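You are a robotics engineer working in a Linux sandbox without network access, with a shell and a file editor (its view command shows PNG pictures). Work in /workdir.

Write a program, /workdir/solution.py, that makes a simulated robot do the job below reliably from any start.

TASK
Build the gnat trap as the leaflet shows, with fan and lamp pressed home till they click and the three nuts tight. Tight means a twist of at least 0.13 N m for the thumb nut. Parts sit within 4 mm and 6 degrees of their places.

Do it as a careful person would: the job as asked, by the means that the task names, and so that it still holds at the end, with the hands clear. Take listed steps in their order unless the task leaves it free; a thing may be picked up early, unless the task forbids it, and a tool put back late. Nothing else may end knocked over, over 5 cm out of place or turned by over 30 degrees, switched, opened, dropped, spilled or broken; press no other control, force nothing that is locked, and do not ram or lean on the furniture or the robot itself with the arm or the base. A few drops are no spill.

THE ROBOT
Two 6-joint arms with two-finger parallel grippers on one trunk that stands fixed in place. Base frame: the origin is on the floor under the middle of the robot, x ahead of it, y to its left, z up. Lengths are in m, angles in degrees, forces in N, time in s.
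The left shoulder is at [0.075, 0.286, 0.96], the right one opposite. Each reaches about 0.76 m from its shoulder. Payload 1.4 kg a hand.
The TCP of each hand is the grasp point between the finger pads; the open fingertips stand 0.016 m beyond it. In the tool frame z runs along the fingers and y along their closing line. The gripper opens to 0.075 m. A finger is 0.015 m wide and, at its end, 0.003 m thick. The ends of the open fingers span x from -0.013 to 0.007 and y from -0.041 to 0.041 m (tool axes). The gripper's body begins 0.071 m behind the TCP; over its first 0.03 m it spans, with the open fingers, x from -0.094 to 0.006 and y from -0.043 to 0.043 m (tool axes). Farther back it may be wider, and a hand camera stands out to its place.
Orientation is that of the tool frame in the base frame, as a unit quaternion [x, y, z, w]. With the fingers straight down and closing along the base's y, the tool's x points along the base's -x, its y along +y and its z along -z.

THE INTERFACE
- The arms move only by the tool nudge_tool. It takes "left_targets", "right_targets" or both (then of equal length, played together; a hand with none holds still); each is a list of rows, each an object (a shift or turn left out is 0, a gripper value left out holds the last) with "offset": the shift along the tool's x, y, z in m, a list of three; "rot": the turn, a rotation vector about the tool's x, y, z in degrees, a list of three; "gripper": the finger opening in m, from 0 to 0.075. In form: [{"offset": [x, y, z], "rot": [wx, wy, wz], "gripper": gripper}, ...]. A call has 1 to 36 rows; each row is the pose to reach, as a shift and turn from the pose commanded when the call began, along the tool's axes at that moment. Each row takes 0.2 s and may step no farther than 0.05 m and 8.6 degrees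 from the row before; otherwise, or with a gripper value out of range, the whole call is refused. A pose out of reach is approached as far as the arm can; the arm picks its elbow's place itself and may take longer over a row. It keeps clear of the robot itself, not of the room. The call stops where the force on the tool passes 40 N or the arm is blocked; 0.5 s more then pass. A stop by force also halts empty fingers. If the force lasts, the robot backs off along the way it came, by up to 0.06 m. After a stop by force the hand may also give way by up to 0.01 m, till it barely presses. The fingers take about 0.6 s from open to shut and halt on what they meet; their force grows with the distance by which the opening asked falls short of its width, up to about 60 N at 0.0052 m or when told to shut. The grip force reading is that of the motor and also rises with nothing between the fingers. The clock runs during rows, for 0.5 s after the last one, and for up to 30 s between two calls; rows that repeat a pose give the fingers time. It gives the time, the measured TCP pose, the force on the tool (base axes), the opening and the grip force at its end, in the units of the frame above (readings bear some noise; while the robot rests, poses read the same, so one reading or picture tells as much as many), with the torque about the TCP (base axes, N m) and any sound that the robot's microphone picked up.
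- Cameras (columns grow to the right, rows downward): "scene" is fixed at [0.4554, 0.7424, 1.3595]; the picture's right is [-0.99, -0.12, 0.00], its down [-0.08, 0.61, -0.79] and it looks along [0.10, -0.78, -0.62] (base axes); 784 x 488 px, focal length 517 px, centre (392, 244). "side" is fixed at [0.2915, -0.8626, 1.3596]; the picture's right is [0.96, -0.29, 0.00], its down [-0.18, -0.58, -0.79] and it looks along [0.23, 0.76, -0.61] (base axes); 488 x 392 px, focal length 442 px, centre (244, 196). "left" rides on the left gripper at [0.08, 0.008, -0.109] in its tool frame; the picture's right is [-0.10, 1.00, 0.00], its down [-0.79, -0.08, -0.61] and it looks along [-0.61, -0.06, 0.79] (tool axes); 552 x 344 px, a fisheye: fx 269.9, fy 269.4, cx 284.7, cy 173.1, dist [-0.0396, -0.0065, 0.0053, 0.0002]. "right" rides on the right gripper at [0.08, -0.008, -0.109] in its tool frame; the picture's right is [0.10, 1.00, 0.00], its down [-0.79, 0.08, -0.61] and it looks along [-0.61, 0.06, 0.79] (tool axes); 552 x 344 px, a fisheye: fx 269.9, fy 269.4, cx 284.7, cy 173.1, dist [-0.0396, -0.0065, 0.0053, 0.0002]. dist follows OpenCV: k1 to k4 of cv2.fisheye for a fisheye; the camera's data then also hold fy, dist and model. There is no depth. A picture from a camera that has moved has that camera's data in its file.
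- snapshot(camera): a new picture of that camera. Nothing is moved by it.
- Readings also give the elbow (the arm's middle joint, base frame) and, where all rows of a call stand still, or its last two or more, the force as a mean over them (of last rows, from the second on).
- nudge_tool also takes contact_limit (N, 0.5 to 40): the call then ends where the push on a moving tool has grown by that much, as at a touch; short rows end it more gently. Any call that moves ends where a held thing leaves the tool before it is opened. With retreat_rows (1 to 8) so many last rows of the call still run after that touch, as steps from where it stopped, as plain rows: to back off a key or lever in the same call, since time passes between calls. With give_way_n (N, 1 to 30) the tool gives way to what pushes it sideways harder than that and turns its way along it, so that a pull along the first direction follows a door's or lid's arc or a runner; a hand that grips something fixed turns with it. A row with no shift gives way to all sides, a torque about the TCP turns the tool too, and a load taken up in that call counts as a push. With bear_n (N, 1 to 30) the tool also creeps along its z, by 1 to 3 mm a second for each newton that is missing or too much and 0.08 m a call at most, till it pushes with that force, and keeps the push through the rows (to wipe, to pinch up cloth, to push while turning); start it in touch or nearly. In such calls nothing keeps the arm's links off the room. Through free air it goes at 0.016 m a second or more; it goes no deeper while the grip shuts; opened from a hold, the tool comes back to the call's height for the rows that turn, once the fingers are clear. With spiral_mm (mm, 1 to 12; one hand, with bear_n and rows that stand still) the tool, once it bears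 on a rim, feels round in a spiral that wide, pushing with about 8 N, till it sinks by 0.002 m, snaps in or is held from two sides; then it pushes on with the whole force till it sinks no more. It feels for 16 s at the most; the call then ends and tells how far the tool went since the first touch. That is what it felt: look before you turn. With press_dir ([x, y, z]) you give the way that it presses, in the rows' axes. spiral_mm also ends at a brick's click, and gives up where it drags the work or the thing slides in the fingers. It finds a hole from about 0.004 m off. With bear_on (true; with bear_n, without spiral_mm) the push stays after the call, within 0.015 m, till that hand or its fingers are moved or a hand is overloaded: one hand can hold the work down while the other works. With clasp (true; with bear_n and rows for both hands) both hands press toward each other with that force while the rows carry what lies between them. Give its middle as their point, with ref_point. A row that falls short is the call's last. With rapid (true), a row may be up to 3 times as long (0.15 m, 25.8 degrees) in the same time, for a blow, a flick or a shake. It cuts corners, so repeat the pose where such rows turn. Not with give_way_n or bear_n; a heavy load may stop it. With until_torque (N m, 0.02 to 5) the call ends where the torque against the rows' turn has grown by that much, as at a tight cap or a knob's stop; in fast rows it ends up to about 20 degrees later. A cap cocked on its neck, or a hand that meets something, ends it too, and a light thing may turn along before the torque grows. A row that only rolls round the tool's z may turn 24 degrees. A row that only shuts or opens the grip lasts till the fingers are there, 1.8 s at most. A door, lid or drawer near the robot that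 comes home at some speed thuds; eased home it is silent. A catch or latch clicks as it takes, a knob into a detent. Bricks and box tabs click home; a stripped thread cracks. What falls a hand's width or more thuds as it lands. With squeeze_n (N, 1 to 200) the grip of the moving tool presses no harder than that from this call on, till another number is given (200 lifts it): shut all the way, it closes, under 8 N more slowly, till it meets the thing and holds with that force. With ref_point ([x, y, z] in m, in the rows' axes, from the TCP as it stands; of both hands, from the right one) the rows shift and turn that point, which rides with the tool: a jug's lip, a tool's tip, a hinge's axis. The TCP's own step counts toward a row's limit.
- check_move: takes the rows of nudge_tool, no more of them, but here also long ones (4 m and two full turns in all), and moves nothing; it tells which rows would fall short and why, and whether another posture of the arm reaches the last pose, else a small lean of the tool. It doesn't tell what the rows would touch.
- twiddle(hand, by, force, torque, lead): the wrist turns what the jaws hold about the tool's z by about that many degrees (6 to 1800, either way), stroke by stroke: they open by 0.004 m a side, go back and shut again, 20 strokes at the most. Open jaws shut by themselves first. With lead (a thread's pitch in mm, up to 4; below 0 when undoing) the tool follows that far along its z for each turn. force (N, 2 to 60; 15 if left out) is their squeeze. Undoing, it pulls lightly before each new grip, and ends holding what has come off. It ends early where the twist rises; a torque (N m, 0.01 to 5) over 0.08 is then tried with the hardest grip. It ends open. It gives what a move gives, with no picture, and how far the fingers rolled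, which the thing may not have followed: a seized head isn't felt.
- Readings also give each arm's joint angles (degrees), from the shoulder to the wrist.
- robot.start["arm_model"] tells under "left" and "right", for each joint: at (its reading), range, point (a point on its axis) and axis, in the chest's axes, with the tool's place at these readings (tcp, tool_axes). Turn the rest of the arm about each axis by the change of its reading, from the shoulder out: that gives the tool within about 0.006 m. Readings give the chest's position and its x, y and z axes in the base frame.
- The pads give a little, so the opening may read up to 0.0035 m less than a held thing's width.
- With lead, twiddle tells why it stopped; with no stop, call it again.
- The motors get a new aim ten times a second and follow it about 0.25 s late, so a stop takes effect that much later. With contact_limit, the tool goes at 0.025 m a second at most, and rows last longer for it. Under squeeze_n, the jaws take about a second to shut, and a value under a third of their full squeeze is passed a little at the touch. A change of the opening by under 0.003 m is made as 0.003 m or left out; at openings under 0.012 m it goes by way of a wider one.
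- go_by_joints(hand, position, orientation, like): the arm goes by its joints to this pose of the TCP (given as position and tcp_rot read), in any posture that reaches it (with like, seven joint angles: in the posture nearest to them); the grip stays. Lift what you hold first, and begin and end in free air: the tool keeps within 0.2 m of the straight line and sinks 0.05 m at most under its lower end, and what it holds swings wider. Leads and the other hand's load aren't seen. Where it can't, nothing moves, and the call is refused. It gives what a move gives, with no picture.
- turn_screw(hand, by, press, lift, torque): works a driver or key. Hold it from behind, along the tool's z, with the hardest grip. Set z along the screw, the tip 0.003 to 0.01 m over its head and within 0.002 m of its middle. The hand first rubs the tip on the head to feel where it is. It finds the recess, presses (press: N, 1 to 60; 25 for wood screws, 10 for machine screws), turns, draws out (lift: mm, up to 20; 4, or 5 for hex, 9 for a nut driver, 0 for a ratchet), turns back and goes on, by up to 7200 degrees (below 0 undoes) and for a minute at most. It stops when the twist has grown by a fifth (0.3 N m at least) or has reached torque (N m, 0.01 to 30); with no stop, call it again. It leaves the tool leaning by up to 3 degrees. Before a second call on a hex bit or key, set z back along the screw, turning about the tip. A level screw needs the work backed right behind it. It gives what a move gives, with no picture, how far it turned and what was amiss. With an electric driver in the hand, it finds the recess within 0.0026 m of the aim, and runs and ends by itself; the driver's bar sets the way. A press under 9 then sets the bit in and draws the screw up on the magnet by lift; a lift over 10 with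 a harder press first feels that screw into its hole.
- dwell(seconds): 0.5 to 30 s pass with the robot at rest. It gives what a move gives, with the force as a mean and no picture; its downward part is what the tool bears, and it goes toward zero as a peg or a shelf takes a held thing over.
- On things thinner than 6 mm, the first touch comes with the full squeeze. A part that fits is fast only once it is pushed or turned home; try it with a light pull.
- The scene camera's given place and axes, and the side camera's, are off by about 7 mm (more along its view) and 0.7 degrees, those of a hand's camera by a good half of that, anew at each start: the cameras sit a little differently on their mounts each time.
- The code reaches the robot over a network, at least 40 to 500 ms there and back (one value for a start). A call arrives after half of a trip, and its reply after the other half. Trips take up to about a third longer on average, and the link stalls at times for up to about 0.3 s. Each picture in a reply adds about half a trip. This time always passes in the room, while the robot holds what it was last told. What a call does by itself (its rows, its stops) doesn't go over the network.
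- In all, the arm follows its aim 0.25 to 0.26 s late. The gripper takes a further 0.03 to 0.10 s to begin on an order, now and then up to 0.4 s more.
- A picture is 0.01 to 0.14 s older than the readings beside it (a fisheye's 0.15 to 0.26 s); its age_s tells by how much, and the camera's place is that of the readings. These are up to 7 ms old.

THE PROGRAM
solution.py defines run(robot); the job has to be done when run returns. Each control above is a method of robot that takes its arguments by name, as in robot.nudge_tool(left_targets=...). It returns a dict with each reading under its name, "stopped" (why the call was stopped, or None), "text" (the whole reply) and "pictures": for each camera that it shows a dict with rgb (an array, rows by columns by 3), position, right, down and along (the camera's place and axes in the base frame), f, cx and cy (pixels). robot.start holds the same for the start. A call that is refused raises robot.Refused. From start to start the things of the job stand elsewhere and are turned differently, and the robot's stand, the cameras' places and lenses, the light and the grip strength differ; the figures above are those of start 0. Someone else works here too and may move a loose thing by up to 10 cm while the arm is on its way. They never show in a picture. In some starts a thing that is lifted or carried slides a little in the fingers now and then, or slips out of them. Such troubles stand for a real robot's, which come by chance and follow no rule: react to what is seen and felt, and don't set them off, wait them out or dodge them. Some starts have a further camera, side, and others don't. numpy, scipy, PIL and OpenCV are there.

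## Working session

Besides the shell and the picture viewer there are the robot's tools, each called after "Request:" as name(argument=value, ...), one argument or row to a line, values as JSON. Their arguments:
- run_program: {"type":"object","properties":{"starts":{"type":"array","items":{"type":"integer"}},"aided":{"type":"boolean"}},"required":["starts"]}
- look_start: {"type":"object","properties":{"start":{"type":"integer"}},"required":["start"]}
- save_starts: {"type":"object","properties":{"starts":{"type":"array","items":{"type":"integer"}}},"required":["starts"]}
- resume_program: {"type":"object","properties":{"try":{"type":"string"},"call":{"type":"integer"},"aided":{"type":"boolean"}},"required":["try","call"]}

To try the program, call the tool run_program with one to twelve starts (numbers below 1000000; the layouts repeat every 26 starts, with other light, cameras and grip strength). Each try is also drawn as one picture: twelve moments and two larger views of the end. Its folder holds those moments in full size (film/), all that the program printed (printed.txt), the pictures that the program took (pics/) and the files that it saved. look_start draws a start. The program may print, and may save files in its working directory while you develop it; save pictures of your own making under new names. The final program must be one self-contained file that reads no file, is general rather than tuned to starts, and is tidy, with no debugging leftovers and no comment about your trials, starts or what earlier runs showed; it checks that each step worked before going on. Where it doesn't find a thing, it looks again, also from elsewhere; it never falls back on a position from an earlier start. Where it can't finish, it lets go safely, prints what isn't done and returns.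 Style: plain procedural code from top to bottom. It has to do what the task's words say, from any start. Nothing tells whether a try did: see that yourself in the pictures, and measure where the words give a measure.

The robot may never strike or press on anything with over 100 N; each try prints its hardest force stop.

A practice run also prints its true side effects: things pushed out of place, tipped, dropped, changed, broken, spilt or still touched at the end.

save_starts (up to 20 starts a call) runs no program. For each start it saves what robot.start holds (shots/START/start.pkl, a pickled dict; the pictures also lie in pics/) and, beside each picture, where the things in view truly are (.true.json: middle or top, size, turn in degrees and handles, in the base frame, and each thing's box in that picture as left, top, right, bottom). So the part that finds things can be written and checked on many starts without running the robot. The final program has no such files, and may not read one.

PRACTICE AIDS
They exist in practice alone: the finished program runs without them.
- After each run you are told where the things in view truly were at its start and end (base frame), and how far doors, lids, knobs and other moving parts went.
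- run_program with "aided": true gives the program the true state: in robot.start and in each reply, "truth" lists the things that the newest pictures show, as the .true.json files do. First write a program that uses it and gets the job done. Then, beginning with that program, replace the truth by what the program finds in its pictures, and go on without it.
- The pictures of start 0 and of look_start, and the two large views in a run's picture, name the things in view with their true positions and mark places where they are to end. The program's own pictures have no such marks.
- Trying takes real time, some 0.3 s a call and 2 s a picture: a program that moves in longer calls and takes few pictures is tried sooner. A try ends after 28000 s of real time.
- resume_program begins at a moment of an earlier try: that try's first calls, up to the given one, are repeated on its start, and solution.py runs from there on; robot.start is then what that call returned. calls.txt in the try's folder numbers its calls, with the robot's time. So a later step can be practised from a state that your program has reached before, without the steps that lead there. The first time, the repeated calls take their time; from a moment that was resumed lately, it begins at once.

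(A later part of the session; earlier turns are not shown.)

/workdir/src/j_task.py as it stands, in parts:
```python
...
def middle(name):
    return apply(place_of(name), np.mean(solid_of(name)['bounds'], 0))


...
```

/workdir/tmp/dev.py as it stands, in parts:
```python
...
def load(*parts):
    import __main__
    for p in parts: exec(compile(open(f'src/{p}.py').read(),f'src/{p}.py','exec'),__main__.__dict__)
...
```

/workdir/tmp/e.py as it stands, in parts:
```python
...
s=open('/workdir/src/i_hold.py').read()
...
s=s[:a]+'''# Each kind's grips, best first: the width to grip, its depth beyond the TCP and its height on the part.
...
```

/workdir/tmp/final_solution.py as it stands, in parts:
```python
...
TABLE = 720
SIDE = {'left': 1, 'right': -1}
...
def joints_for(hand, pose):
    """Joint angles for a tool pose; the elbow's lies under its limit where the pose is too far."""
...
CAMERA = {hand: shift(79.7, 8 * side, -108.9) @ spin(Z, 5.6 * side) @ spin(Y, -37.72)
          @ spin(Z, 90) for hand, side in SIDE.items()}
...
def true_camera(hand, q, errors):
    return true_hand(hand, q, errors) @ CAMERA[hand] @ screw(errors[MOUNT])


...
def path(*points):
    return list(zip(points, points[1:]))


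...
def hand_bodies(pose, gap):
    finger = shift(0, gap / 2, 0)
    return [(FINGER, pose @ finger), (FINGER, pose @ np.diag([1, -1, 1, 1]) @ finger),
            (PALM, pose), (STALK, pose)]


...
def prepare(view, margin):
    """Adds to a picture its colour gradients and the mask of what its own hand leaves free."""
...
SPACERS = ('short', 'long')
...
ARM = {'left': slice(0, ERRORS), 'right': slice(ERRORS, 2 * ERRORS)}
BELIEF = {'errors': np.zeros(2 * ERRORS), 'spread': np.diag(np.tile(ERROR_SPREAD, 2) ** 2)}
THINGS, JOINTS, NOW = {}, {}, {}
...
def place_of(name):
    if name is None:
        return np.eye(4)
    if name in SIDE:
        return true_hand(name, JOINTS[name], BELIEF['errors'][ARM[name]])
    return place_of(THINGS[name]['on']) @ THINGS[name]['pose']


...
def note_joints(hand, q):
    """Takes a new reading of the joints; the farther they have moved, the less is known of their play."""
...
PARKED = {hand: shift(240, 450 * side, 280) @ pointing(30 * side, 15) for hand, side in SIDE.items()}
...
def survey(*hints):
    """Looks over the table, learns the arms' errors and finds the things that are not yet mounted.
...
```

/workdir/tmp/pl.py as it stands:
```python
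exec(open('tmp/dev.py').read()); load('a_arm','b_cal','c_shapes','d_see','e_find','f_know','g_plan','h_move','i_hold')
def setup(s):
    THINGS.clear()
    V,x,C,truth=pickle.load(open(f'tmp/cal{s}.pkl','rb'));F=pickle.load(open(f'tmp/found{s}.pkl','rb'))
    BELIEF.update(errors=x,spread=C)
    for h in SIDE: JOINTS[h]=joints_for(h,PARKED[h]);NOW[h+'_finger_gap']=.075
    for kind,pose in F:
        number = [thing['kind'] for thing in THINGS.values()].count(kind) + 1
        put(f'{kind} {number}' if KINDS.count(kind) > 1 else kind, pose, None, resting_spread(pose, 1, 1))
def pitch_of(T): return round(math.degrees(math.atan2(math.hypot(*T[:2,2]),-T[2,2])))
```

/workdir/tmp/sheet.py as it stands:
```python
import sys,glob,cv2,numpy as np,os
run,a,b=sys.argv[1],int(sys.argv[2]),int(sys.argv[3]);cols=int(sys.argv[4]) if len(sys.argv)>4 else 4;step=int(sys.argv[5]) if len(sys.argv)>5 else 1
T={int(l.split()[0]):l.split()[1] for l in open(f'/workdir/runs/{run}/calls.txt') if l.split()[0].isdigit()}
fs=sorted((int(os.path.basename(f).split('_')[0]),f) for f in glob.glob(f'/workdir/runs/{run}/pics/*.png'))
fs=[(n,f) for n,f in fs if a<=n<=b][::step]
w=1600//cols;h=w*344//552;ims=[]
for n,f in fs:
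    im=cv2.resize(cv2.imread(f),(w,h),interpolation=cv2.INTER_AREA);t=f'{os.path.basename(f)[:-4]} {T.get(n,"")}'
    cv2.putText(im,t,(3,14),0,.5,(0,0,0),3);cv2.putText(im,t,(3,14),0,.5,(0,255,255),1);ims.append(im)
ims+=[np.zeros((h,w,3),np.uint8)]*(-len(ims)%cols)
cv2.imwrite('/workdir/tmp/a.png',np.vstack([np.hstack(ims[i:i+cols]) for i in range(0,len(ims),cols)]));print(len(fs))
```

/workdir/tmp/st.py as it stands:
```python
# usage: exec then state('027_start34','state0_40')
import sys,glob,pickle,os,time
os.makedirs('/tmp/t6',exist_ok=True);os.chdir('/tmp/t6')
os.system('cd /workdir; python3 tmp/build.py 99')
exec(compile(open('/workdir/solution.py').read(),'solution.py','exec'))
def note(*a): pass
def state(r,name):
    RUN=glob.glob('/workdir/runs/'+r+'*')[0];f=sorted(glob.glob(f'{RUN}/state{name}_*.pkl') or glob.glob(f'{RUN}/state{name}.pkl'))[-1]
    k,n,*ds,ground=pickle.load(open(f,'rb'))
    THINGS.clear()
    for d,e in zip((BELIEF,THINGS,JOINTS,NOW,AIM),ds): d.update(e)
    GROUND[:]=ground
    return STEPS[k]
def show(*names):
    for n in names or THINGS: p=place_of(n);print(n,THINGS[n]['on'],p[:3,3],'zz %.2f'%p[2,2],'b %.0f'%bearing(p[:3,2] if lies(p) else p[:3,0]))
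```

View /workdir/tmp/a.png

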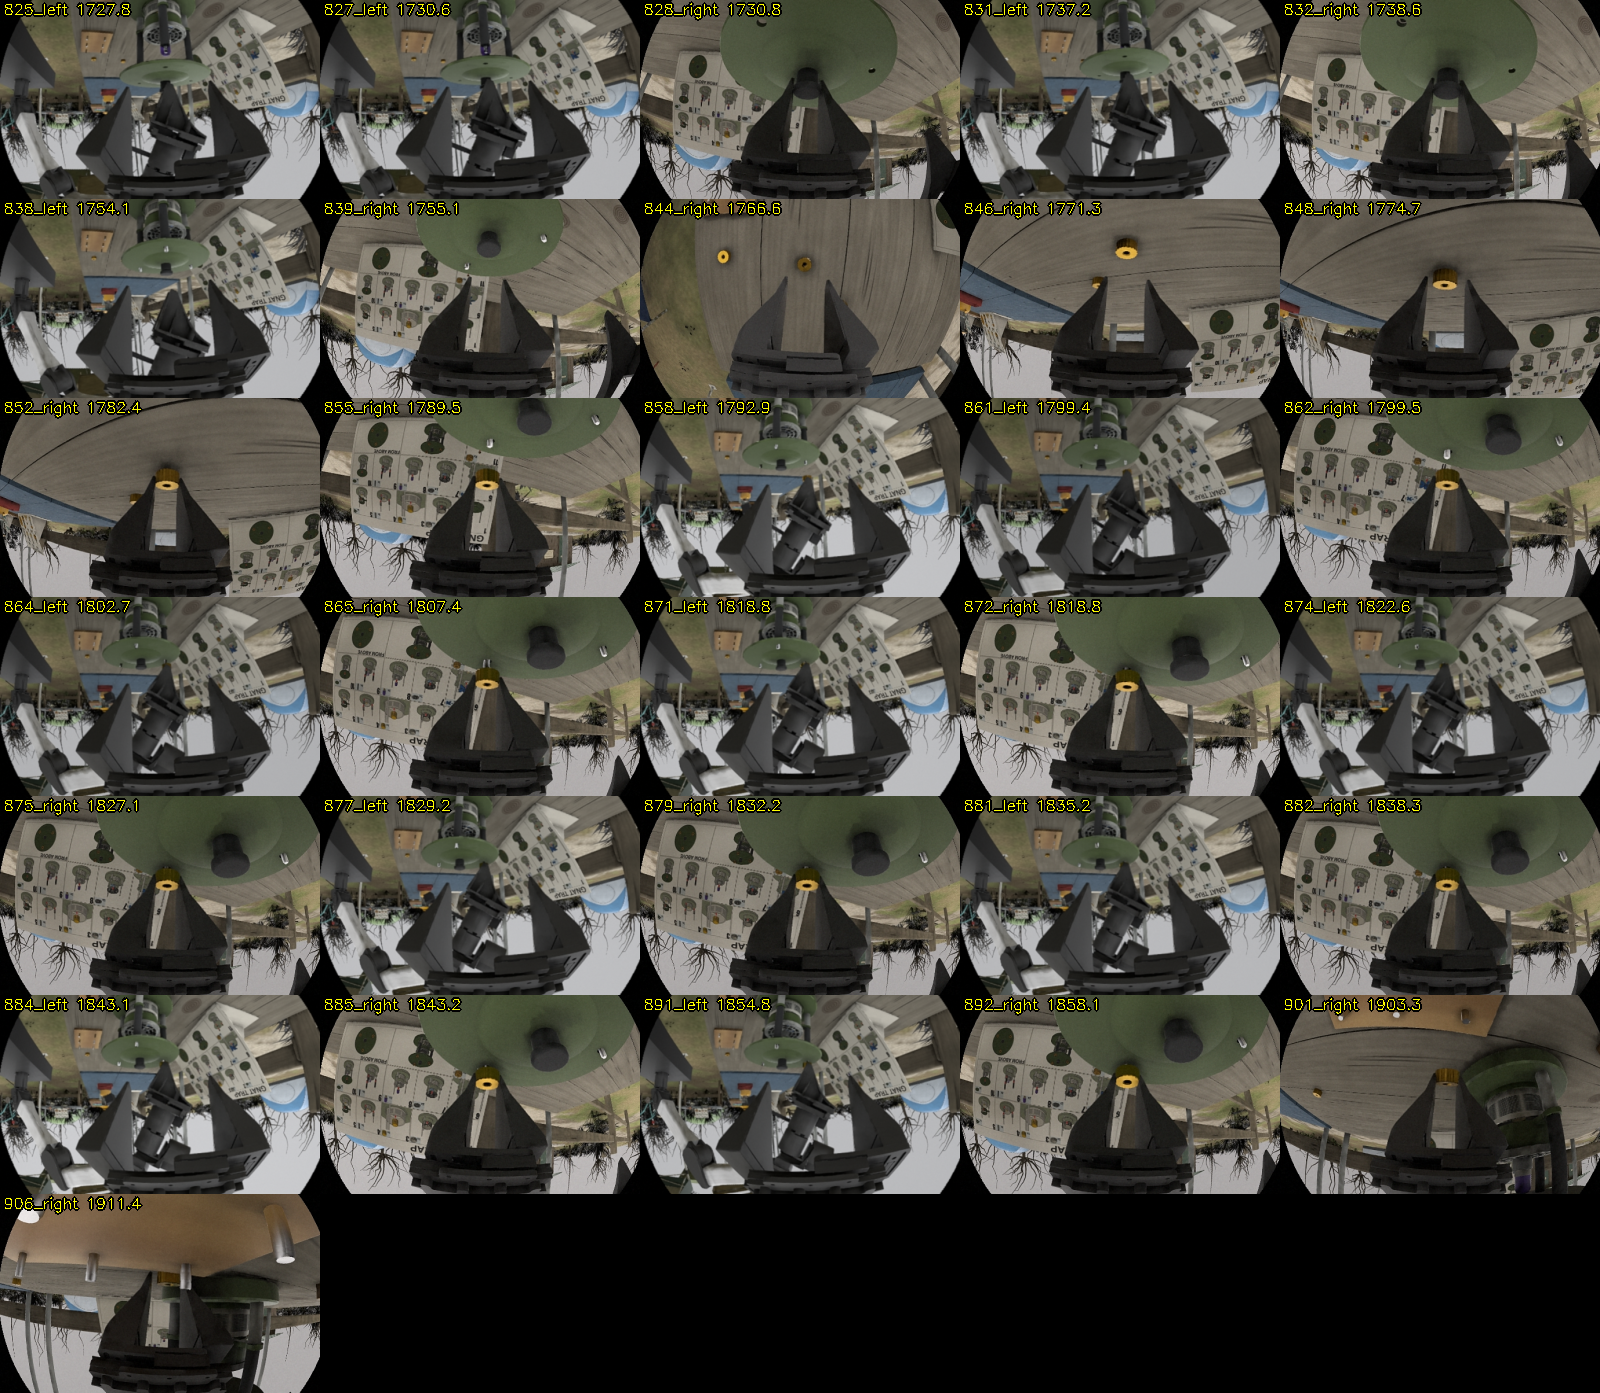

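```bash
cd /workdir; python3 - <<'EOF'
import cv2,numpy as np,json
P='runs/047_start71/pics/'
L=['861_left','864_left','871_left','874_left','884_left','891_left'];R=['862_right','865_right','872_right','875_right','885_right','892_right']
def g(n,x0,y0,w,h,s):
    im=cv2.imread(P+n+'.png')[y0:y0+h,x0:x0+w].astype(np.float32)
    im=np.clip((im/255)**.7*255,0,255).astype(np.uint8)
    im=cv2.resize(im,None,fx=s,fy=s,interpolation=cv2.INTER_CUBIC);cv2.putText(im,n,(3,14),0,.5,(0,255,255),1);return im
a=[g(n,150,0,200,170,2.6) for n in L];b=[g(n,230,0,322,170,1.615) for n in R]
b=[x[:,:520] for x in b]
cv2.imwrite('tmp/a.png',np.vstack([np.hstack(a[:3]),np.hstack(b[:3]),np.hstack(a[3:]),np.hstack(b[3:])]))
for n in L+R: print(n,json.load(open(P+n+'.json'))['position'],json.load(open(P+n+'.json'))['along'])
EOF
awk '$1>=800 && $1<=852 {printf "%s:%s%s ", $1,$2,substr($4,1,1)}' runs/047_start71/calls.txt; cat src/f_know.py
```

```text
861_left [0.3955, 0.2625, 1.0258] [0.4311, -0.8964, -0.1033]
864_left [0.3955, 0.2625, 1.0258] [0.431, -0.8965, -0.1033]
871_left [0.3956, 0.2625, 1.0256] [0.4308, -0.8966, -0.1034]
874_left [0.3956, 0.2624, 1.0256] [0.4307, -0.8966, -0.1034]
884_left [0.3957, 0.2624, 1.0255] [0.4306, -0.8967, -0.1034]
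891_left [0.3958, 0.2624, 1.0255] [0.4305, -0.8967, -0.1034]
862_right [0.4506, -0.1322, 0.9767] [0.7847, 0.4981, -0.369]
865_right [0.4501, -0.1323, 0.9636] [0.7841, 0.4983, -0.3699]
872_right [0.4493, -0.134, 0.9591] [0.7891, 0.4847, -0.3773]
875_right [0.4483, -0.1344, 0.9633] [0.7792, 0.4908, -0.3898]
885_right [0.4524, -0.1312, 0.9738] [0.7587, 0.4757, -0.445]
892_right [0.4617, -0.1276, 0.9795] [0.759, 0.4741, -0.4463]
800:1692.2n 801:1696.9n 802:1697.0s 803:1698.3n 804:1699.3n 805:1699.4s 806:1699.5s 807:1702.6n 808:1702.7s 809:1702.8s 810:1705.9n 811:1707.3n 812:1710.3n 813:1711.9n 814:1718.4n 815:1718.5s 816:1718.7s 817:1721.4n 818:1721.5s 819:1721.7s 820:1724.6n 821:1724.7s 822:1724.8s 823:1727.5n 824:1727.6s 825:1727.8s 826:1730.5n 827:1730.6s 828:1730.8s 829:1733.6n 830:1735.0n 831:1737.2n 832:1738.6n 833:1742.4n 834:1742.6s 835:1742.7s 836:1745.8n 837:1748.5n 838:1754.1n 839:1755.1n 840:1759.9n 841:1760.9n 842:1763.2n 843:1766.5n 844:1766.6s 845:1770.1n 846:1771.3n 847:1773.5n 848:1774.7n 849:1774.8s 850:1776.8n 851:1781.2n 852:1782.4n # ------------------------------------------------------------------------------- what is known

# A Kalman filter holds both arms' errors and each thing's pose. A thing is 'on' the table
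# (None), a hand or the base, and its pose counts from there.
ARM = {'left': slice(0, ERRORS), 'right': slice(ERRORS, 2 * ERRORS)}
BELIEF = {'errors': np.zeros(2 * ERRORS), 'spread': np.diag(np.tile(ERROR_SPREAD, 2) ** 2)}
THINGS, JOINTS, NOW = {}, {}, {}
SEATED = np.diag([0.8, 0.8, 0.5, 0.4, 0.4, 0.5]) ** 2
PADS = shift(0, 0, 10)
BACKLASH = np.array([0.08, 0, 0, 0, 0.04, 0])


def adjoint(pose):
    """Turns a small move about the pose's own axes into the same move about the world's."""
    matrix = np.kron(np.eye(2), pose[:3, :3])
    matrix[:3, 3:] = np.radians(np.cross(pose[:3, 3], pose[:3, :3].T).T)
    return matrix


def place_of(name):
    if name is None:
        return np.eye(4)
    if name in SIDE:
        return true_hand(name, JOINTS[name], BELIEF['errors'][ARM[name]])
    return place_of(THINGS[name]['on']) @ THINGS[name]['pose']


def solid_of(name):
    return SHAPES[THINGS[name]['kind']]


def family(name):
    """A thing and all that is mounted on it."""
    return [name] + [part for other, thing in THINGS.items() if thing['on'] == name for part in family(other)]


def whole(name):
    """The solid of a thing's family."""
    tubes = []
    for part in family(name):
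        pose = inv(place_of(name)) @ place_of(part)
        tubes += [(*apply(pose, [x, y, 0])[:2], inner, outer, bottom + pose[Z, 3], top + pose[Z, 3], *rest)
                  for x, y, inner, outer, bottom, top, *rest in solid_of(part)['tubes']]
    return dict(solid_of(name), tubes=np.reshape(tubes, (-1, 8)))


def gap_of(hand):
    return NOW[hand + '_finger_gap'] * 1000


def drift(name, place=true_hand):
    """How a hand or thing moves in the world for a unit of each unknown of the filter."""
    rows = np.zeros((6, len(BELIEF['spread'])))
    if name in SIDE:
        rows[:, ARM[name]] = sensitivity(place, name, JOINTS[name], BELIEF['errors'][ARM[name]])
    elif name is not None:
        rows[:, THINGS[name]['slot']] = adjoint(place_of(name))
        rows += drift(THINGS[name]['on'])
    return rows


def note_joints(hand, q):
    """Takes a new reading of the joints; the farther they have moved, the less is known of their play."""
    q = np.clip(JOINTS[hand], q - BACKLASH, q + BACKLASH)
    slots = np.arange(2 * ERRORS)[ARM[hand]][PLAY]
    kept = math.exp(-(np.abs(q - JOINTS[hand]).max() + 0.2) / 12)
    BELIEF['errors'][slots] *= kept
    BELIEF['spread'][slots] *= kept
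    BELIEF['spread'][:, slots] *= kept
    BELIEF['spread'][slots, slots] += (1 - kept ** 2) * ERROR_SPREAD[PLAY] ** 2
    JOINTS[hand] = q


def put(name, pose, on, spread):
    """Forgets where a thing was, and takes it to be at this pose on its support."""
    if name not in THINGS:
        size = len(BELIEF['spread'])
        THINGS[name] = {'kind': name.split()[0], 'slot': slice(size, size + 6)}
        BELIEF['spread'] = np.pad(BELIEF['spread'], (0, 6))
    slot = THINGS[name]['slot']
    THINGS[name].update(pose=pose, on=on)
    BELIEF['spread'][slot] = BELIEF['spread'][:, slot] = 0
    BELIEF['spread'][slot, slot] = spread


def looseness(name, slide, turn):
    """The covariance of a thing's having slid and turned by about so much on the table or between the pads."""
    if THINGS[name]['on'] is None:
        return resting_spread(THINGS[name]['pose'], slide, turn, 0)
    root = adjoint(inv(THINGS[name]['pose']) @ PADS) * [slide, slide / 4, slide, turn / 4, turn, turn / 4]
    return root @ root.T


def loosen(name, slide, turn):
    slot = THINGS[name]['slot']
    BELIEF['spread'][slot, slot] += looseness(name, slide, turn)


def correct(rows, matrix, vector):
    """Takes in a measurement of what the rows give, as an information matrix and vector."""
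    spread = BELIEF['spread']
    gain = spread @ rows.T @ inv(np.eye(len(rows)) + matrix @ rows @ spread @ rows.T)
    step = gain @ vector
    spread -= gain @ matrix @ rows @ spread
    spread[:] = (spread + spread.T) / 2
    BELIEF['errors'] += step[:2 * ERRORS]
    for thing in THINGS.values():
        thing['pose'] = thing['pose'] @ screw(step[thing['slot']])


def in_front(view, name):
    """Places a view's camera as it is now known; gives the bodies that may hide a thing from it."""
    hand = view['hand']
    view['pose'] = true_camera(hand, JOINTS[hand], BELIEF['errors'][ARM[hand]])
    away = {other: norm((place_of(other) - view['pose'])[:3, 3]) for other in THINGS}
    others = [other for other in THINGS.keys() - family(name) if away[other] < away[name] + 200]
    return ([(solid_of(other), place_of(other)) for other in others]
            + hand_bodies(place_of(OTHER[hand]), gap_of(OTHER[hand])))


def measure(view, name):
    """Corrects the filter by a thing's edges in a view.

    Gives True or False for whether it is where it was thought to be, None if the view cannot tell.
    """
    pose, solid, others = place_of(name), whole(name), in_front(view, name)
    rows = inv(adjoint(pose)) @ (drift(name) - drift(view['hand'], true_camera))
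    rows[5] *= solid['fold'] > 0
    spread = rows @ BELIEF['spread'] @ rows.T
    matrix, vector, support, count = fit(solid, pose, spread, [view], others)
    if count < 14:
        return None
    if support < 0.5 and THINGS[name]['on'] is None:
        wider = fit(solid, pose, spread + looseness(name, 6, 7), [view], others)
        if wider[2] > max(0.55, support + 0.2) and wider[3] > count / 2:
            loosen(name, 6, 7)
            matrix, vector, support, count = wider
    if support > 0.45:
        correct(rows, matrix, vector)
    return None if 0.3 < support <= 0.45 else bool(support > 0.45)


def measure_held(views, name):
    """Measures a held thing. It may have slid in the fingers, so the best of several turns is kept."""
    def recall(state):
        for table, saved in zip((BELIEF, THINGS), copy.deepcopy(state)):
            table.update(saved)

    before, held, outcomes = copy.deepcopy((BELIEF, THINGS)), THINGS[name]['pose'], []
    guesses = [PADS @ spin(Y, angle) @ inv(PADS) @ held for angle in (0, -4, 4, -8, 8, -12, 12, -18, 18, -25, 25)]
    guesses += [held @ spin(Z, angle) for angle in (-3, 3, -6, 6, -9, 9, -12, 12) if solid_of(name)['fold'] == 120]
    for slid, guess in [(False, held)] + [(True, guess) for guess in guesses]:
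        recall(before)
        THINGS[name]['pose'] = guess
        loosen(name, *(3, 3) if slid else (0.4, 0.5))
        for view in sorted(views, key=lambda view: view['hand'] != THINGS[name]['on']):
            measure(view, name)
        scores = [sharpness(solid_of(name), place_of(name), [view], in_front(view, name)) for view in views]
        moved = norm(unscrew(inv(PADS) @ THINGS[name]['pose'] @ inv(held) @ PADS))
        outcomes.append((sum(scores) - 0.15 * slid / len(views) ** 2 - 0.005 * moved, copy.deepcopy((BELIEF, THINGS))))
        outcomes[-1] += (slid, 0, scores)  # dev
    recall(max(outcomes, key=lambda outcome: outcome[0])[1])
    held_note(views, name, before, outcomes)  # dev
```

View /workdir/tmp/a.png

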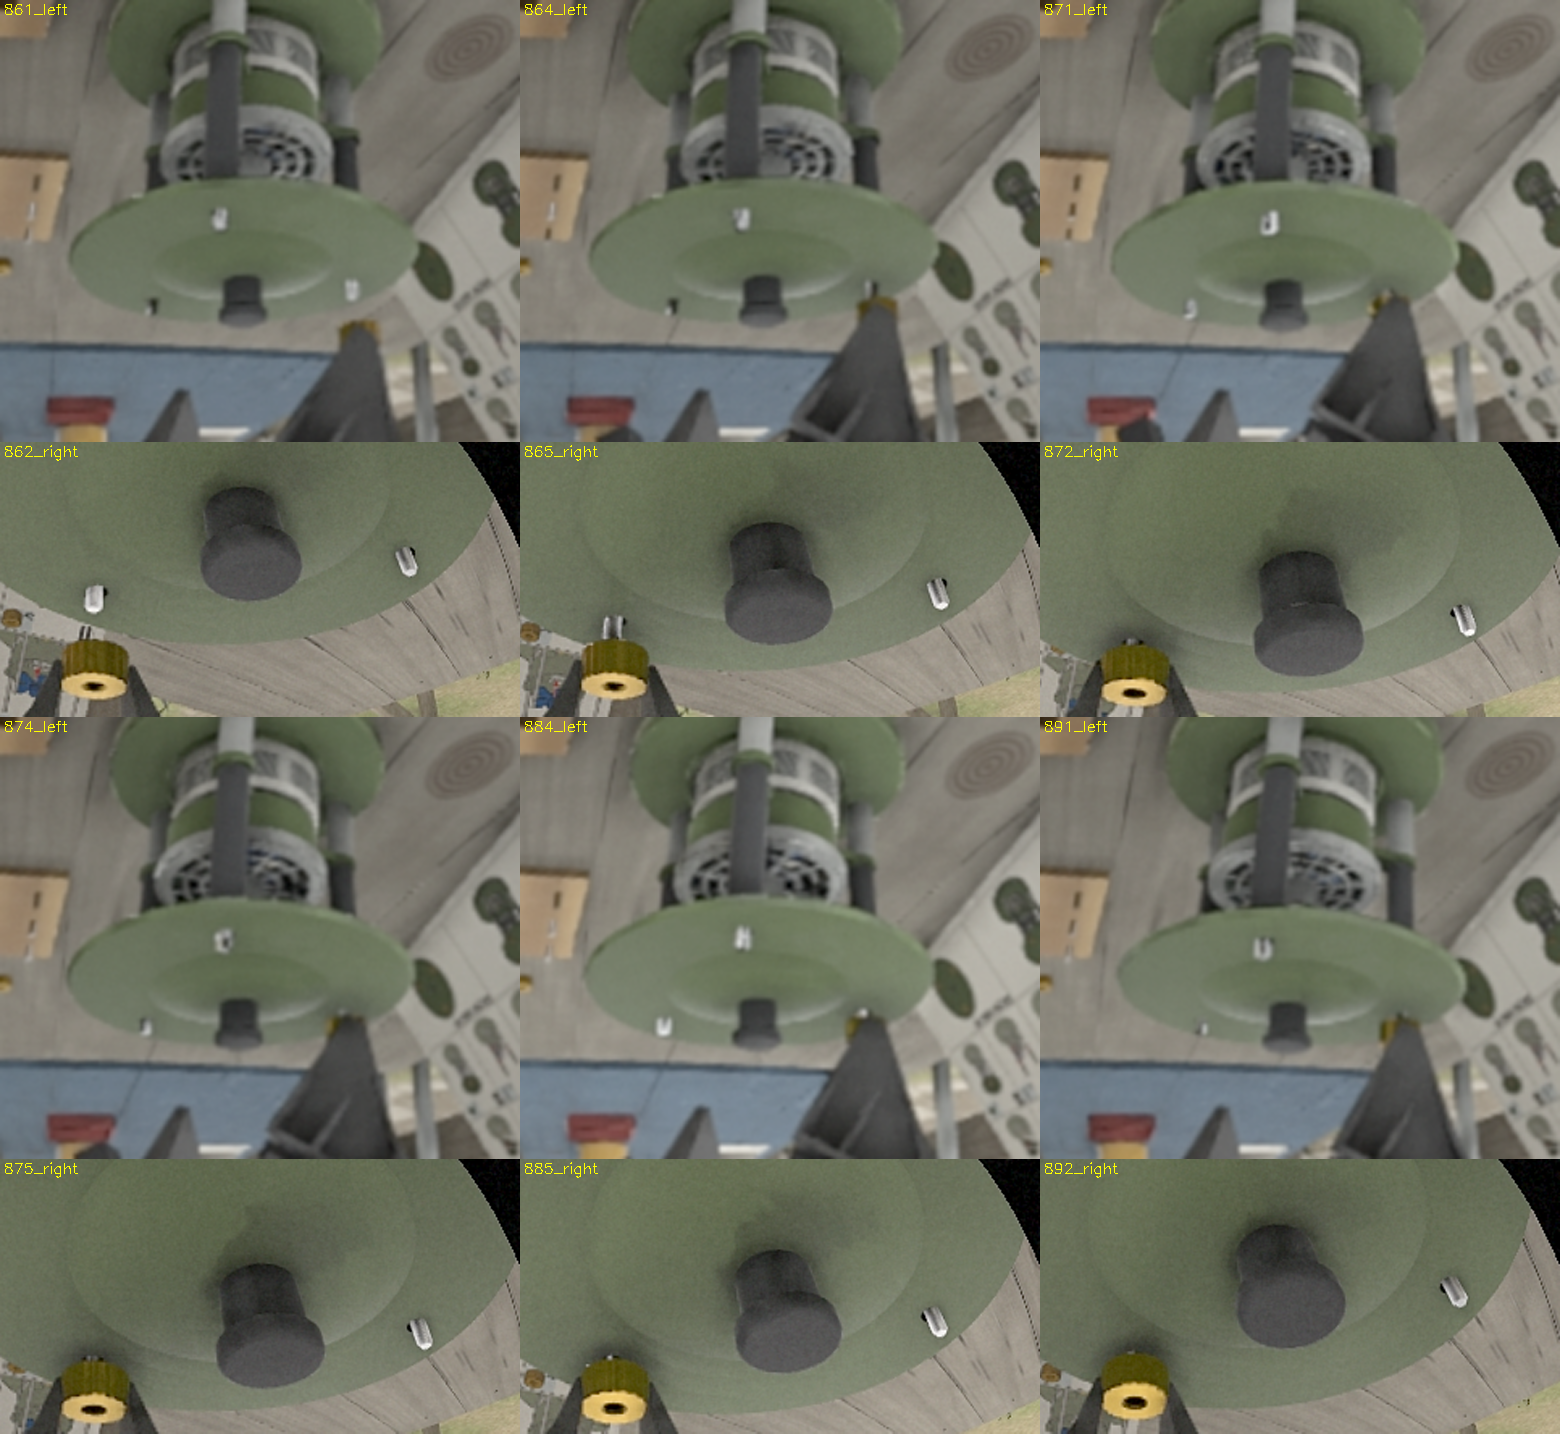

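```bash
cd /workdir; grep -h " thread " runs/04[3-6]*/log.txt runs/03[2-9]*/log.txt 2>/dev/null | awk '{printf "%s/%.1f/%.1f ", $3,$5,$7} END{print ""}' | fold -w 200; cat tmp/th.py | head -30; cat tmp/sv.py | head -50
```

```text
45/3.9/3.6 30/5.0/7.8 60/6.4/6.9 35/10.1/1.1 60/5.1/6.7 60/6.8/7.0 30/7.4/5.3 25/10.3/1.7 60/6.9/6.5 55/5.6/4.3 35/6.3/7.6 50/-12.8/-6.7 50/6.5/4.9 40/7.7/6.2 50/6.7/9.7 40/4.2/5.3 60/5.3/5.9 60/5.0/1
0.1 30/4.5/5.8 45/7.1/5.0 60/7.2/9.9 50/5.6/5.9 60/6.6/7.0 60/6.5/9.6 40/2.7/5.4 60/4.6/10.3 60/4.2/9.9 50/3.1/6.0 45/6.7/4.9 60/4.9/10.2 60/6.1/7.9 60/4.5/11.1 60/6.0/9.7 35/0.0/0.0 40/0.0/0.0 60/0.0
/0.0 25/0.0/0.0 55/0.0/0.0 60/0.0/0.0 40/0.0/0.0 60/0.0/0.0 25/0.0/0.0 0/0.0/0.0 40/0.0/0.0 60/0.0/0.0 60/0.0/0.0 45/0.0/0.0 60/0.0/0.0 60/0.0/0.0 35/0.0/0.0 60/0.0/0.0 40/0.0/0.0 45/0.0/0.0 60/0.0/0.
0 60/0.0/0.0 50/0.0/0.0 60/0.0/0.0 60/0.0/0.0 60/0.0/0.0 60/0.0/0.0 60/0.0/0.0 40/0.0/0.0 25/0.0/0.0 35/0.0/0.0 30/0.0/0.0 45/0.0/0.0 60/0.0/0.0 45/0.0/0.0 45/0.0/0.0 45/0.0/0.0 45/0.0/0.0 40/0.0/0.0 
45/0.0/0.0 45/0.0/0.0 40/0.0/0.0 45/0.0/0.0 45/0.0/0.0 45/0.0/0.0 45/0.0/0.0 45/0.0/0.0 30/0.0/0.0 45/0.0/0.0 35/0.0/0.0 50/0.0/0.0 20/0.0/0.0 40/0.0/0.0 25/0.0/0.0 45/0.0/0.0 
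exec(open('/workdir/tmp/st.py').read())
for run in sorted(sum([glob.glob(f'/workdir/runs/{r}*') for r in sys.argv[1:]],[])):
    M={m[0]:m for m in pickle.load(open(run+'/moves.pkl','rb'))};L=open(run+'/log.txt').read().split('\n')
    for i,l in enumerate(L):
        w=l.split()
        if w[1:2]==['thread']:
            o=[]
            for n in (int(w[0])-1,int(w[0])):
                _,h,aim,a,r=M[n];NOW.update(r);x=a[h+'_targets'][-1];p=aim@screw(np.r_[np.multiply(x['offset'],1000),x['rot']])
                o+=[(reading(h)-p)[:3,3].round().astype(int),np.array(r[h+'_wrist_force']).round().astype(int)]
            seen=[x for x in L[i:i+14] if ' seen ' in x];see=[x for x in L[i:i+12] if ' see ' in x and ' base ' in x]
            print(run[-2:],h[0],'elb %.0f'%joints_for(h,p)[2],w[2],w[4],w[6],*o,'|',' '.join(seen[0].split()[3:6]) if seen else '-',[x.split()[5] for x in see])
exec(open('/workdir/tmp/pl.py').read())
def note(*a): pass
def views_of(d,n=40):
    d=glob.glob('/workdir/runs/'+d)[0]
    O,P=pickle.load(open(d+'/over.pkl','rb'));V,(errors,spread,points)=pickle.load(open(f'{d}/cal{n}.pkl','rb'))
    ks=[k for k in sorted(P) if k<=n][-len(V):]
    for v,k in zip(V,ks):
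        v['rgb']=cv2.imdecode(P[k],1)[...,::-1].copy()
        v['own']=hand_bodies(v['pose']@inv(CAMERA[v['hand']]@screw(errors[ARM[v['hand']]][MOUNT])),75)[:3];prepare(v,2)
    for h in SIDE:
        own=[v for v in V if v['hand']==h];t=table_tone(own)
        for v in own: paint(v,t)
    return V,errors,spread,points
PAL=np.uint8([(90,110,130),(0,120,0),(220,220,220),(0,0,0),(0,220,255),(0,128,255),(255,80,0),(200,0,200),(100,200,120)])
```

```bash
cd /workdir; cat src/d_see.py
```

```text
# ------------------------------------------------------------------------------- fitting shapes to pictures

RANDOM = np.random.default_rng(0)


def sample(image, pixels, method=cv2.INTER_LINEAR, outside=0):
    """The image's values at pixels of any array shape."""
    flat = pixels.reshape(-1, 2).astype(np.float32)
    padded = np.pad(flat, ((0, 1024 - len(flat) % 1024), (0, 0))).reshape(-1, 1024, 2)
    values = cv2.remap(image, padded, None, method, borderValue=outside)
    return values.reshape(-1, *image.shape[2:])[:len(flat)].reshape(pixels.shape[:-1] + image.shape[2:])


def prepare(view, margin):
    """Adds to a picture its colour gradients and the mask of what its own hand leaves free."""
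    height, width = view['rgb'].shape[:2]
    ray = rays(view, np.dstack(np.meshgrid(np.arange(1, width, 3), np.arange(1, height, 3))))
    covered = hidden(view['own'], apply(view['pose'], ray.reshape(-1, 3) * 400), view['pose'][:3, 3], margin)
    free = ~covered.reshape(ray.shape[:2]) & (ray[..., Z] > 0.53)
    view['free'] = np.pad(free.repeat(3, 0).repeat(3, 1)[2:height - 2, 2:width - 2], 2).astype(np.uint8)
    smooth = cv2.GaussianBlur(np.sqrt(view['rgb'] + np.float32(20)), (0, 0), 0.6)
    view['slopes'] = [cv2.Scharr(smooth, -1, dx, 1 - dx, scale=1 / 32) for dx in (1, 0)]


def contrast(view, pixels, normals):
    """How strongly the picture changes along the normals, and not across them."""
    gx, gy = [sample(slope, pixels, cv2.INTER_CUBIC) for slope in view['slopes']]
    nx, ny = normals[..., :1], normals[..., 1:]
    return norm(gx * nx + gy * ny, axis=-1) - 0.5 * norm(gy * nx - gx * ny, axis=-1)


def in_picture(view, points):
    seen = apply(inv(view['pose']), points)
    pixels = project(view, seen)
    return pixels, (sample(view['free'], pixels, cv2.INTER_NEAREST) > 0) & (seen[..., Z] > 0)


def visible_edges(view, solid, pose, others):
    """The solid's edge points that the view shows, as pixels with their normals, with how far
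    they move for a small move of the solid, and how far for a swelling of it."""
    eye = view['pose'][:3, 3]
    points, tangents, outward = outline(solid, apply(inv(pose), eye))
    placed = apply(pose, points)
    shown = in_picture(view, placed)[1] & ~blocked(solid, points, apply(inv(pose), eye), -0.1)
    shown[shown] = ~hidden(others, placed[shown], eye, 0.8)
    points, tangents, outward = points[shown], tangents[shown], outward[shown]
    to_camera = inv(view['pose']) @ pose
    pixels = project(view, apply(to_camera, points))
    rate = np.stack([project(view, apply(to_camera, points + step)) - pixels
                     for step in np.eye(3) * 0.01], -1) / 0.01
    normals = unit(np.einsum('nij,nj->ni', rate, tangents))[:, ::-1] * [-1, 1]
    motion = np.concatenate([rate, np.radians(np.cross(points[:, None], rate))], -1)
    swell = np.einsum('ni,nij,nj->n', normals, rate, outward) / norm(rate[:, 0], axis=1)
    return pixels, normals, motion, swell


def sharpness(solid, pose, views, others):
    """How well, from 0 to 1, the solid's edges fall on edges in the views; near a half where few show."""
    found = np.hstack([[], *[contrast(view, *visible_edges(view, solid, pose, others)[:2]) for view in views]])
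    return 0.5 + (np.tanh(found.clip(0) / 0.35) - 0.5).sum() / max(25, len(found))


def fit(solid, pose, spread, views, others):
    """Fits a solid to the edges in the views, given the covariance of its pose about its own axes.

    Gives the information matrix and vector of the measured move, the share of edge points that
    found an edge, and their number.
    """
    def edges(move):
        return [(view, *visible_edges(view, solid, pose @ screw(move), others)) for view in views]

    move, seen = np.zeros(6), edges(np.zeros(6))
    count = sum(len(pixels) for _, pixels, *_ in seen)
    if count < 10:
        return np.zeros((6, 6)), move, 0, 0
    values, vectors = np.linalg.eigh(spread)
    root, best = vectors * np.sqrt(values.clip(0)), np.zeros(6)
    doubt = max(np.abs(motion @ root).max(initial=0) for *_, motion, _ in seen)
    for width in [width for width in (1.3, 0.5, 0.2) if width * doubt > 0.7]:
        trials = np.vstack([best, best + width * RANDOM.normal(size=(500, 6))])
        scores, every = [], slice(None, None, math.ceil(count / 130))
        for view, pixels, normals, motion, _ in seen:
            moved = pixels[every] + np.tensordot(trials @ root.T, motion[every], (1, 2))
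            scores.append(np.tanh(contrast(view, moved, normals[every]).clip(0) / 0.35))
        best = trials[np.argmax(min(count, 60) * np.hstack(scores).mean(1) - 0.4 * (trials ** 2).sum(1))]
        move = root @ best
    offsets = np.arange(-2.5, 2.6, 0.25)
    for width in (1.5, 1, 0.7):
        rows, misses, strengths = [], [], []
        for view, pixels, normals, motion, swell in edges(move) if move.any() else seen:
            profile = contrast(view, pixels[:, None] + offsets[:, None] * normals[:, None], normals[:, None])
            left, middle, right = profile[:, :-2], profile[:, 1:-1], profile[:, 2:]
            peaks = np.tanh(middle / 0.35) * ((middle > left) & (middle >= right) & (middle > 0.05))
            peak = np.arange(len(pixels)), (peaks / (1 + (offsets[1:-1] / width) ** 2)).argmax(1)
            vertex = (left - right) / np.minimum(left + right - 2 * middle, -1e-9) / 2
            misses.append(offsets[1:-1][peak[1]] + 0.25 * vertex[peak].clip(-1, 1))
            rows.append(np.c_[np.einsum('ni,nij->nj', normals, motion), swell])
            strengths.append(peaks[peak])
        rows, misses, strengths = np.vstack(rows), np.hstack(misses), np.hstack(strengths)
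        left_over = misses
        for _ in range(3):
            weights = strengths / (1 + (left_over / width) ** 2) ** 2
            weighted = rows.T * weights / (0.45 ** 2 * max(1, weights.sum() / 25 / len(views)))
            matrix, vector = weighted @ rows, weighted @ (misses + rows[:, :6] @ move)
            swelling = matrix[6] / (matrix[6, 6] + 0.4 ** -2)
            matrix, vector = matrix - np.outer(swelling, matrix[6]), vector - swelling * vector[6]
            better = spread @ np.linalg.solve(np.eye(6) + matrix[:6, :6] @ spread, vector[:6])
            swollen = (vector[6] - matrix[6, :6] @ better) * 0.4 ** 2
            left_over = misses - rows @ np.r_[better - move, swollen]
        move = better
    support = np.sum((strengths > 0.3) & (np.abs(left_over) < 0.9)) / max(1, len(misses))
    return matrix[:6, :6], vector[:6], support, len(misses)
```

```bash
cd /workdir; cat tmp/pl.py | head -20; cat tmp/st.py | head; sed -n 1,200p src/b_cal.py | grep -n "def \|view\[" ; grep -n "CAMERA" src/a_arm.py src/b_cal.py | head -5; grep -n "def joints_for" -A14 src/a_arm.py; python3 -c "
import pickle;s=pickle.load(open('start0/start.pkl','rb'));print(s.keys())" 2>&1 | cut -c1-300; ls shots | head -50 | tr '\n' ' '
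```

```text
exec(open('tmp/dev.py').read()); load('a_arm','b_cal','c_shapes','d_see','e_find','f_know','g_plan','h_move','i_hold')
def setup(s):
    THINGS.clear()
    V,x,C,truth=pickle.load(open(f'tmp/cal{s}.pkl','rb'));F=pickle.load(open(f'tmp/found{s}.pkl','rb'))
    BELIEF.update(errors=x,spread=C)
    for h in SIDE: JOINTS[h]=joints_for(h,PARKED[h]);NOW[h+'_finger_gap']=.075
    for kind,pose in F:
        number = [thing['kind'] for thing in THINGS.values()].count(kind) + 1
        put(f'{kind} {number}' if KINDS.count(kind) > 1 else kind, pose, None, resting_spread(pose, 1, 1))
def pitch_of(T): return round(math.degrees(math.atan2(math.hypot(*T[:2,2]),-T[2,2])))
# usage: exec then state('027_start34','state0_40')
import sys,glob,pickle,os,time
os.makedirs('/tmp/t6',exist_ok=True);os.chdir('/tmp/t6')
os.system('cd /workdir; python3 tmp/build.py 99')
exec(compile(open('/workdir/solution.py').read(),'solution.py','exec'))
def note(*a): pass
def state(r,name):
    RUN=glob.glob('/workdir/runs/'+r+'*')[0];f=sorted(glob.glob(f'{RUN}/state{name}_*.pkl') or glob.glob(f'{RUN}/state{name}.pkl'))[-1]
    k,n,*ds,ground=pickle.load(open(f,'rb'))
    THINGS.clear()
13:def true_hand(hand, q, errors):
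27:def true_camera(hand, q, errors):
31:def sensitivity(place, hand, q, errors):
38:def project(lens, points):
46:def rays(lens, pixels):
54:def features(view, pixels):
57:    grey = cv2.remap(view['rgb'].mean(2), pixels, None, cv2.INTER_CUBIC)
62:                                          cv2.remap(view['free'], pixels, None, cv2.INTER_NEAREST))
67:def table_grid(step, height=0):
72:def feature_matches(views):
79:                table = apply(inv(view['pose']), table_grid(1.25))
82:                pixels = np.dstack(np.indices(view['free'].shape)[::-1])
94:def mismatch(eye_a, ray_a, eye_b, ray_b):
105:def calibrate(views):
112:    slots = [np.r_[np.arange(PLAY.start) + ERRORS * (view['hand'] == 'right'),
119:                block[:, slot] = sensitivity(true_camera, view['hand'], view['q'], errors[slot])
121:            view['pose'] = true_camera(view['hand'], view['q'], errors[slot])
122:        poses = np.array([view['pose'] for view in views])
124:        def seen(number, ray, step=np.zeros(6)):
src/b_cal.py:9:CAMERA = {hand: shift(79.7, 8 * side, -108.9) @ spin(Z, 5.6 * side) @ spin(Y, -37.72)
src/b_cal.py:28:    return true_hand(hand, q, errors) @ CAMERA[hand] @ screw(errors[MOUNT])
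96:def joints_for(hand, pose):
97-    """Joint angles for a tool pose; the elbow's lies under its limit where the pose is too far."""
98-    side = SIDE[hand]
99-    wrist = apply(pose, LINKS[4]) - SHOULDER[hand]
100-    swing = bearing(wrist)
101-    axes = spin(Z, -swing) @ pose @ spin(Y, 180)
102-    tilt = math.atan2(axes[0, 2], axes[2, 2])
103-    out = math.hypot(*wrist[:2]) - 20 + 74 * math.sin(tilt)
104-    up = wrist[2] + 74 * math.cos(tilt)
105-    span, upper, fore = math.hypot(out, up), 264, math.hypot(245, 60)
106-    bend = math.acos(max(-1, min(1, (span ** 2 - upper ** 2 - fore ** 2) / (2 * upper * fore))))
107-    lean = math.atan2(out, up) - math.atan2(fore * math.sin(bend), upper + fore * math.cos(bend))
108-    elbow, beyond = bend + math.atan2(60, 245), max(0, span - upper - fore) / 100
109-    return np.degrees([-side * math.radians(swing), lean, elbow - beyond, tilt + math.pi - lean - elbow,
110-                       math.pi / 2 - side * math.asin(max(-1, min(1, axes[1, 2]))),
Traceback (most recent call last):
  File "<string>", line 2, in <module>
    import pickle;s=pickle.load(open('start0/start.pkl','rb'));print(s.keys())
                                ~~~~^^^^^^^^^^^^^^^^^^^^^^^^^
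FileNotFoundError: [Errno 2] No such file or directory: 'start0/start.pkl'
0 1 10 11 12 13 14 15 16 17 18 19 2 20 21 22 23 24 25 3 4 5 6 7 8 9 
```

```bash
cd /workdir; cat > tmp/rp.py <<'EOF'
# replay helpers for tidy runs: exec, then pics(run), view_of(file), resurvey(run)
import sys,glob,pickle,os,time,json
os.makedirs('/tmp/t6',exist_ok=True);os.chdir('/tmp/t6')
_src='\n\n'.join(open(f).read() for f in sorted(glob.glob('/workdir/src/*.py')))
exec(compile('\n'.join(l for l in _src.split('\n') if not l.rstrip().endswith('# dev')),'src','exec'))
np.set_printoptions(precision=1,suppress=True,linewidth=200)
def note(*a): pass
def pics(run):
    fs=sorted((int(os.path.basename(f).split('_')[0]),f) for f in glob.glob(f'/workdir/runs/{run}/pics/*.json'))
    return [(n,f) for n,f in fs if n>0]
def raw(f):
    j=json.load(open(f));hand='left' if 'left' in os.path.basename(f) else 'right'
    cam=np.eye(4);R=np.array([j['right'],j['down'],j['along']]).T;u,_,v=np.linalg.svd(R);cam[:3,:3]=u@v;cam[:3,3]=np.multiply(j['position'],1000)-[0,0,TABLE]
    return dict(j,hand=hand,rgb=cv2.imread(f[:-4]+'png')[...,::-1].copy(),cam=cam)
def view_of(f,gap=75,margin=2):
    v=raw(f);hand=v['hand'];tool=v['cam']@inv(MOUNTS[hand])
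    note_joints(hand,joints_for(hand,tool));NOW[hand+'_finger_gap']=gap/1000
    v.update(q=JOINTS[hand],pose=true_camera(hand,JOINTS[hand],BELIEF['errors'][ARM[hand]]),own=hand_bodies(place_of(hand),gap)[:3]);prepare(v,margin);return v
MOUNTS=dict(CAMERA)
class _R: start={'time':0}
def resurvey(run,first=0,*hints):
    global survey_views
    for h in SIDE: JOINTS.setdefault(h,joints_for(h,PARKED[h]));NOW.setdefault(h+'_finger_gap',.075)
    fs=[f for n,f in pics(run) if n>=first][:18]
    survey_views=lambda:[view_of(f,75,7) for f in fs]
    return survey(*hints)
EOF
cat > tmp/r1.py <<'EOF'
exec(open('/workdir/tmp/rp.py').read())
def note(*a):
    if a[0].strip()!='find' or a[1] in SPACERS: print(*[round(float(x),2) if isinstance(x,(float,np.floating)) else x for x in a])
t=time.time();resurvey(sys.argv[1]);print(time.time()-t)
for n in THINGS: print(n,middle(n),round(place_of(n)[Z,Z],1),end=' | ')
EOF
python3 tmp/r1.py 047_start74; python3 tmp/sheet.py 047_start74 28 52 3
```

```text
  find long 0.57 [ 249.5 -344.9    0.1] 1.0
  find long 0.56 [258.9 318.3   6.9] -0.04
  find long 0.86 [ 404.9 -422.5   10.1] 1.0
  find long 0.8 [ 409.3 -372.8    9.8] 1.0
  find long 0.82 [ 413.8 -323.1   10.1] 1.0
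  find short 0.57 [265.7 410.1   8.1] 0.05
  find short 0.94 [ 288.5 -143.9    0.1] 1.0
  find short 0.88 [658.  -80.1  -0.9] 1.0
  find short 0.73 [ 409.6 -487.1   -0.4] 1.0
  find short 0.61 [ 405.1 -422.5    0.2] 1.0
  find short 0.67 [ 405.  -422.5   10.1] 1.0
  find short 0.74 [ 413.8 -323.1   10.1] 1.0
survey missing []
53.02139663696289
leaflet [835.8 -92.2 127.4] 0.9 | base [ 500.6 -101.8   86.5] 1.0 | roof [ 619.9 -340.8   15.8] 1.0 | duct [554.3 118.5  16. ] 1.0 | rack [ 379.4 -370.4    4.3] 1.0 | block [343.5 -78.7   9.9] 1.0 | grid [620.7 300.9  11.2] 1.0 | cup [349.1  77.7  20. ] 1.0 | rotor [457.9 295.6  10.2] 1.0 | lamp [296.3  -1.7  12.2] -0.0 | lure [428.3 132.4  12.1] 1.0 | nut 11 [ 472.8 -496.7    5.5] 1.0 | nut 12 [ 284.1 -348.1    6. ] 1.0 | nut 13 [ 483.9 -352.3    5.8] 1.0 | long 14 [ 404.9 -422.5   54.1] 1.0 | short 15 [ 288.5 -143.9   22.1] 1.0 | short 16 [658.  -80.1  21.1] 1.0 | long 17 [ 413.8 -323.1   54.1] 1.0 | long 18 [ 409.3 -372.7   53.8] 1.0 | short 19 [ 413.8 -323.1   32.1] 1.0 | 9
```

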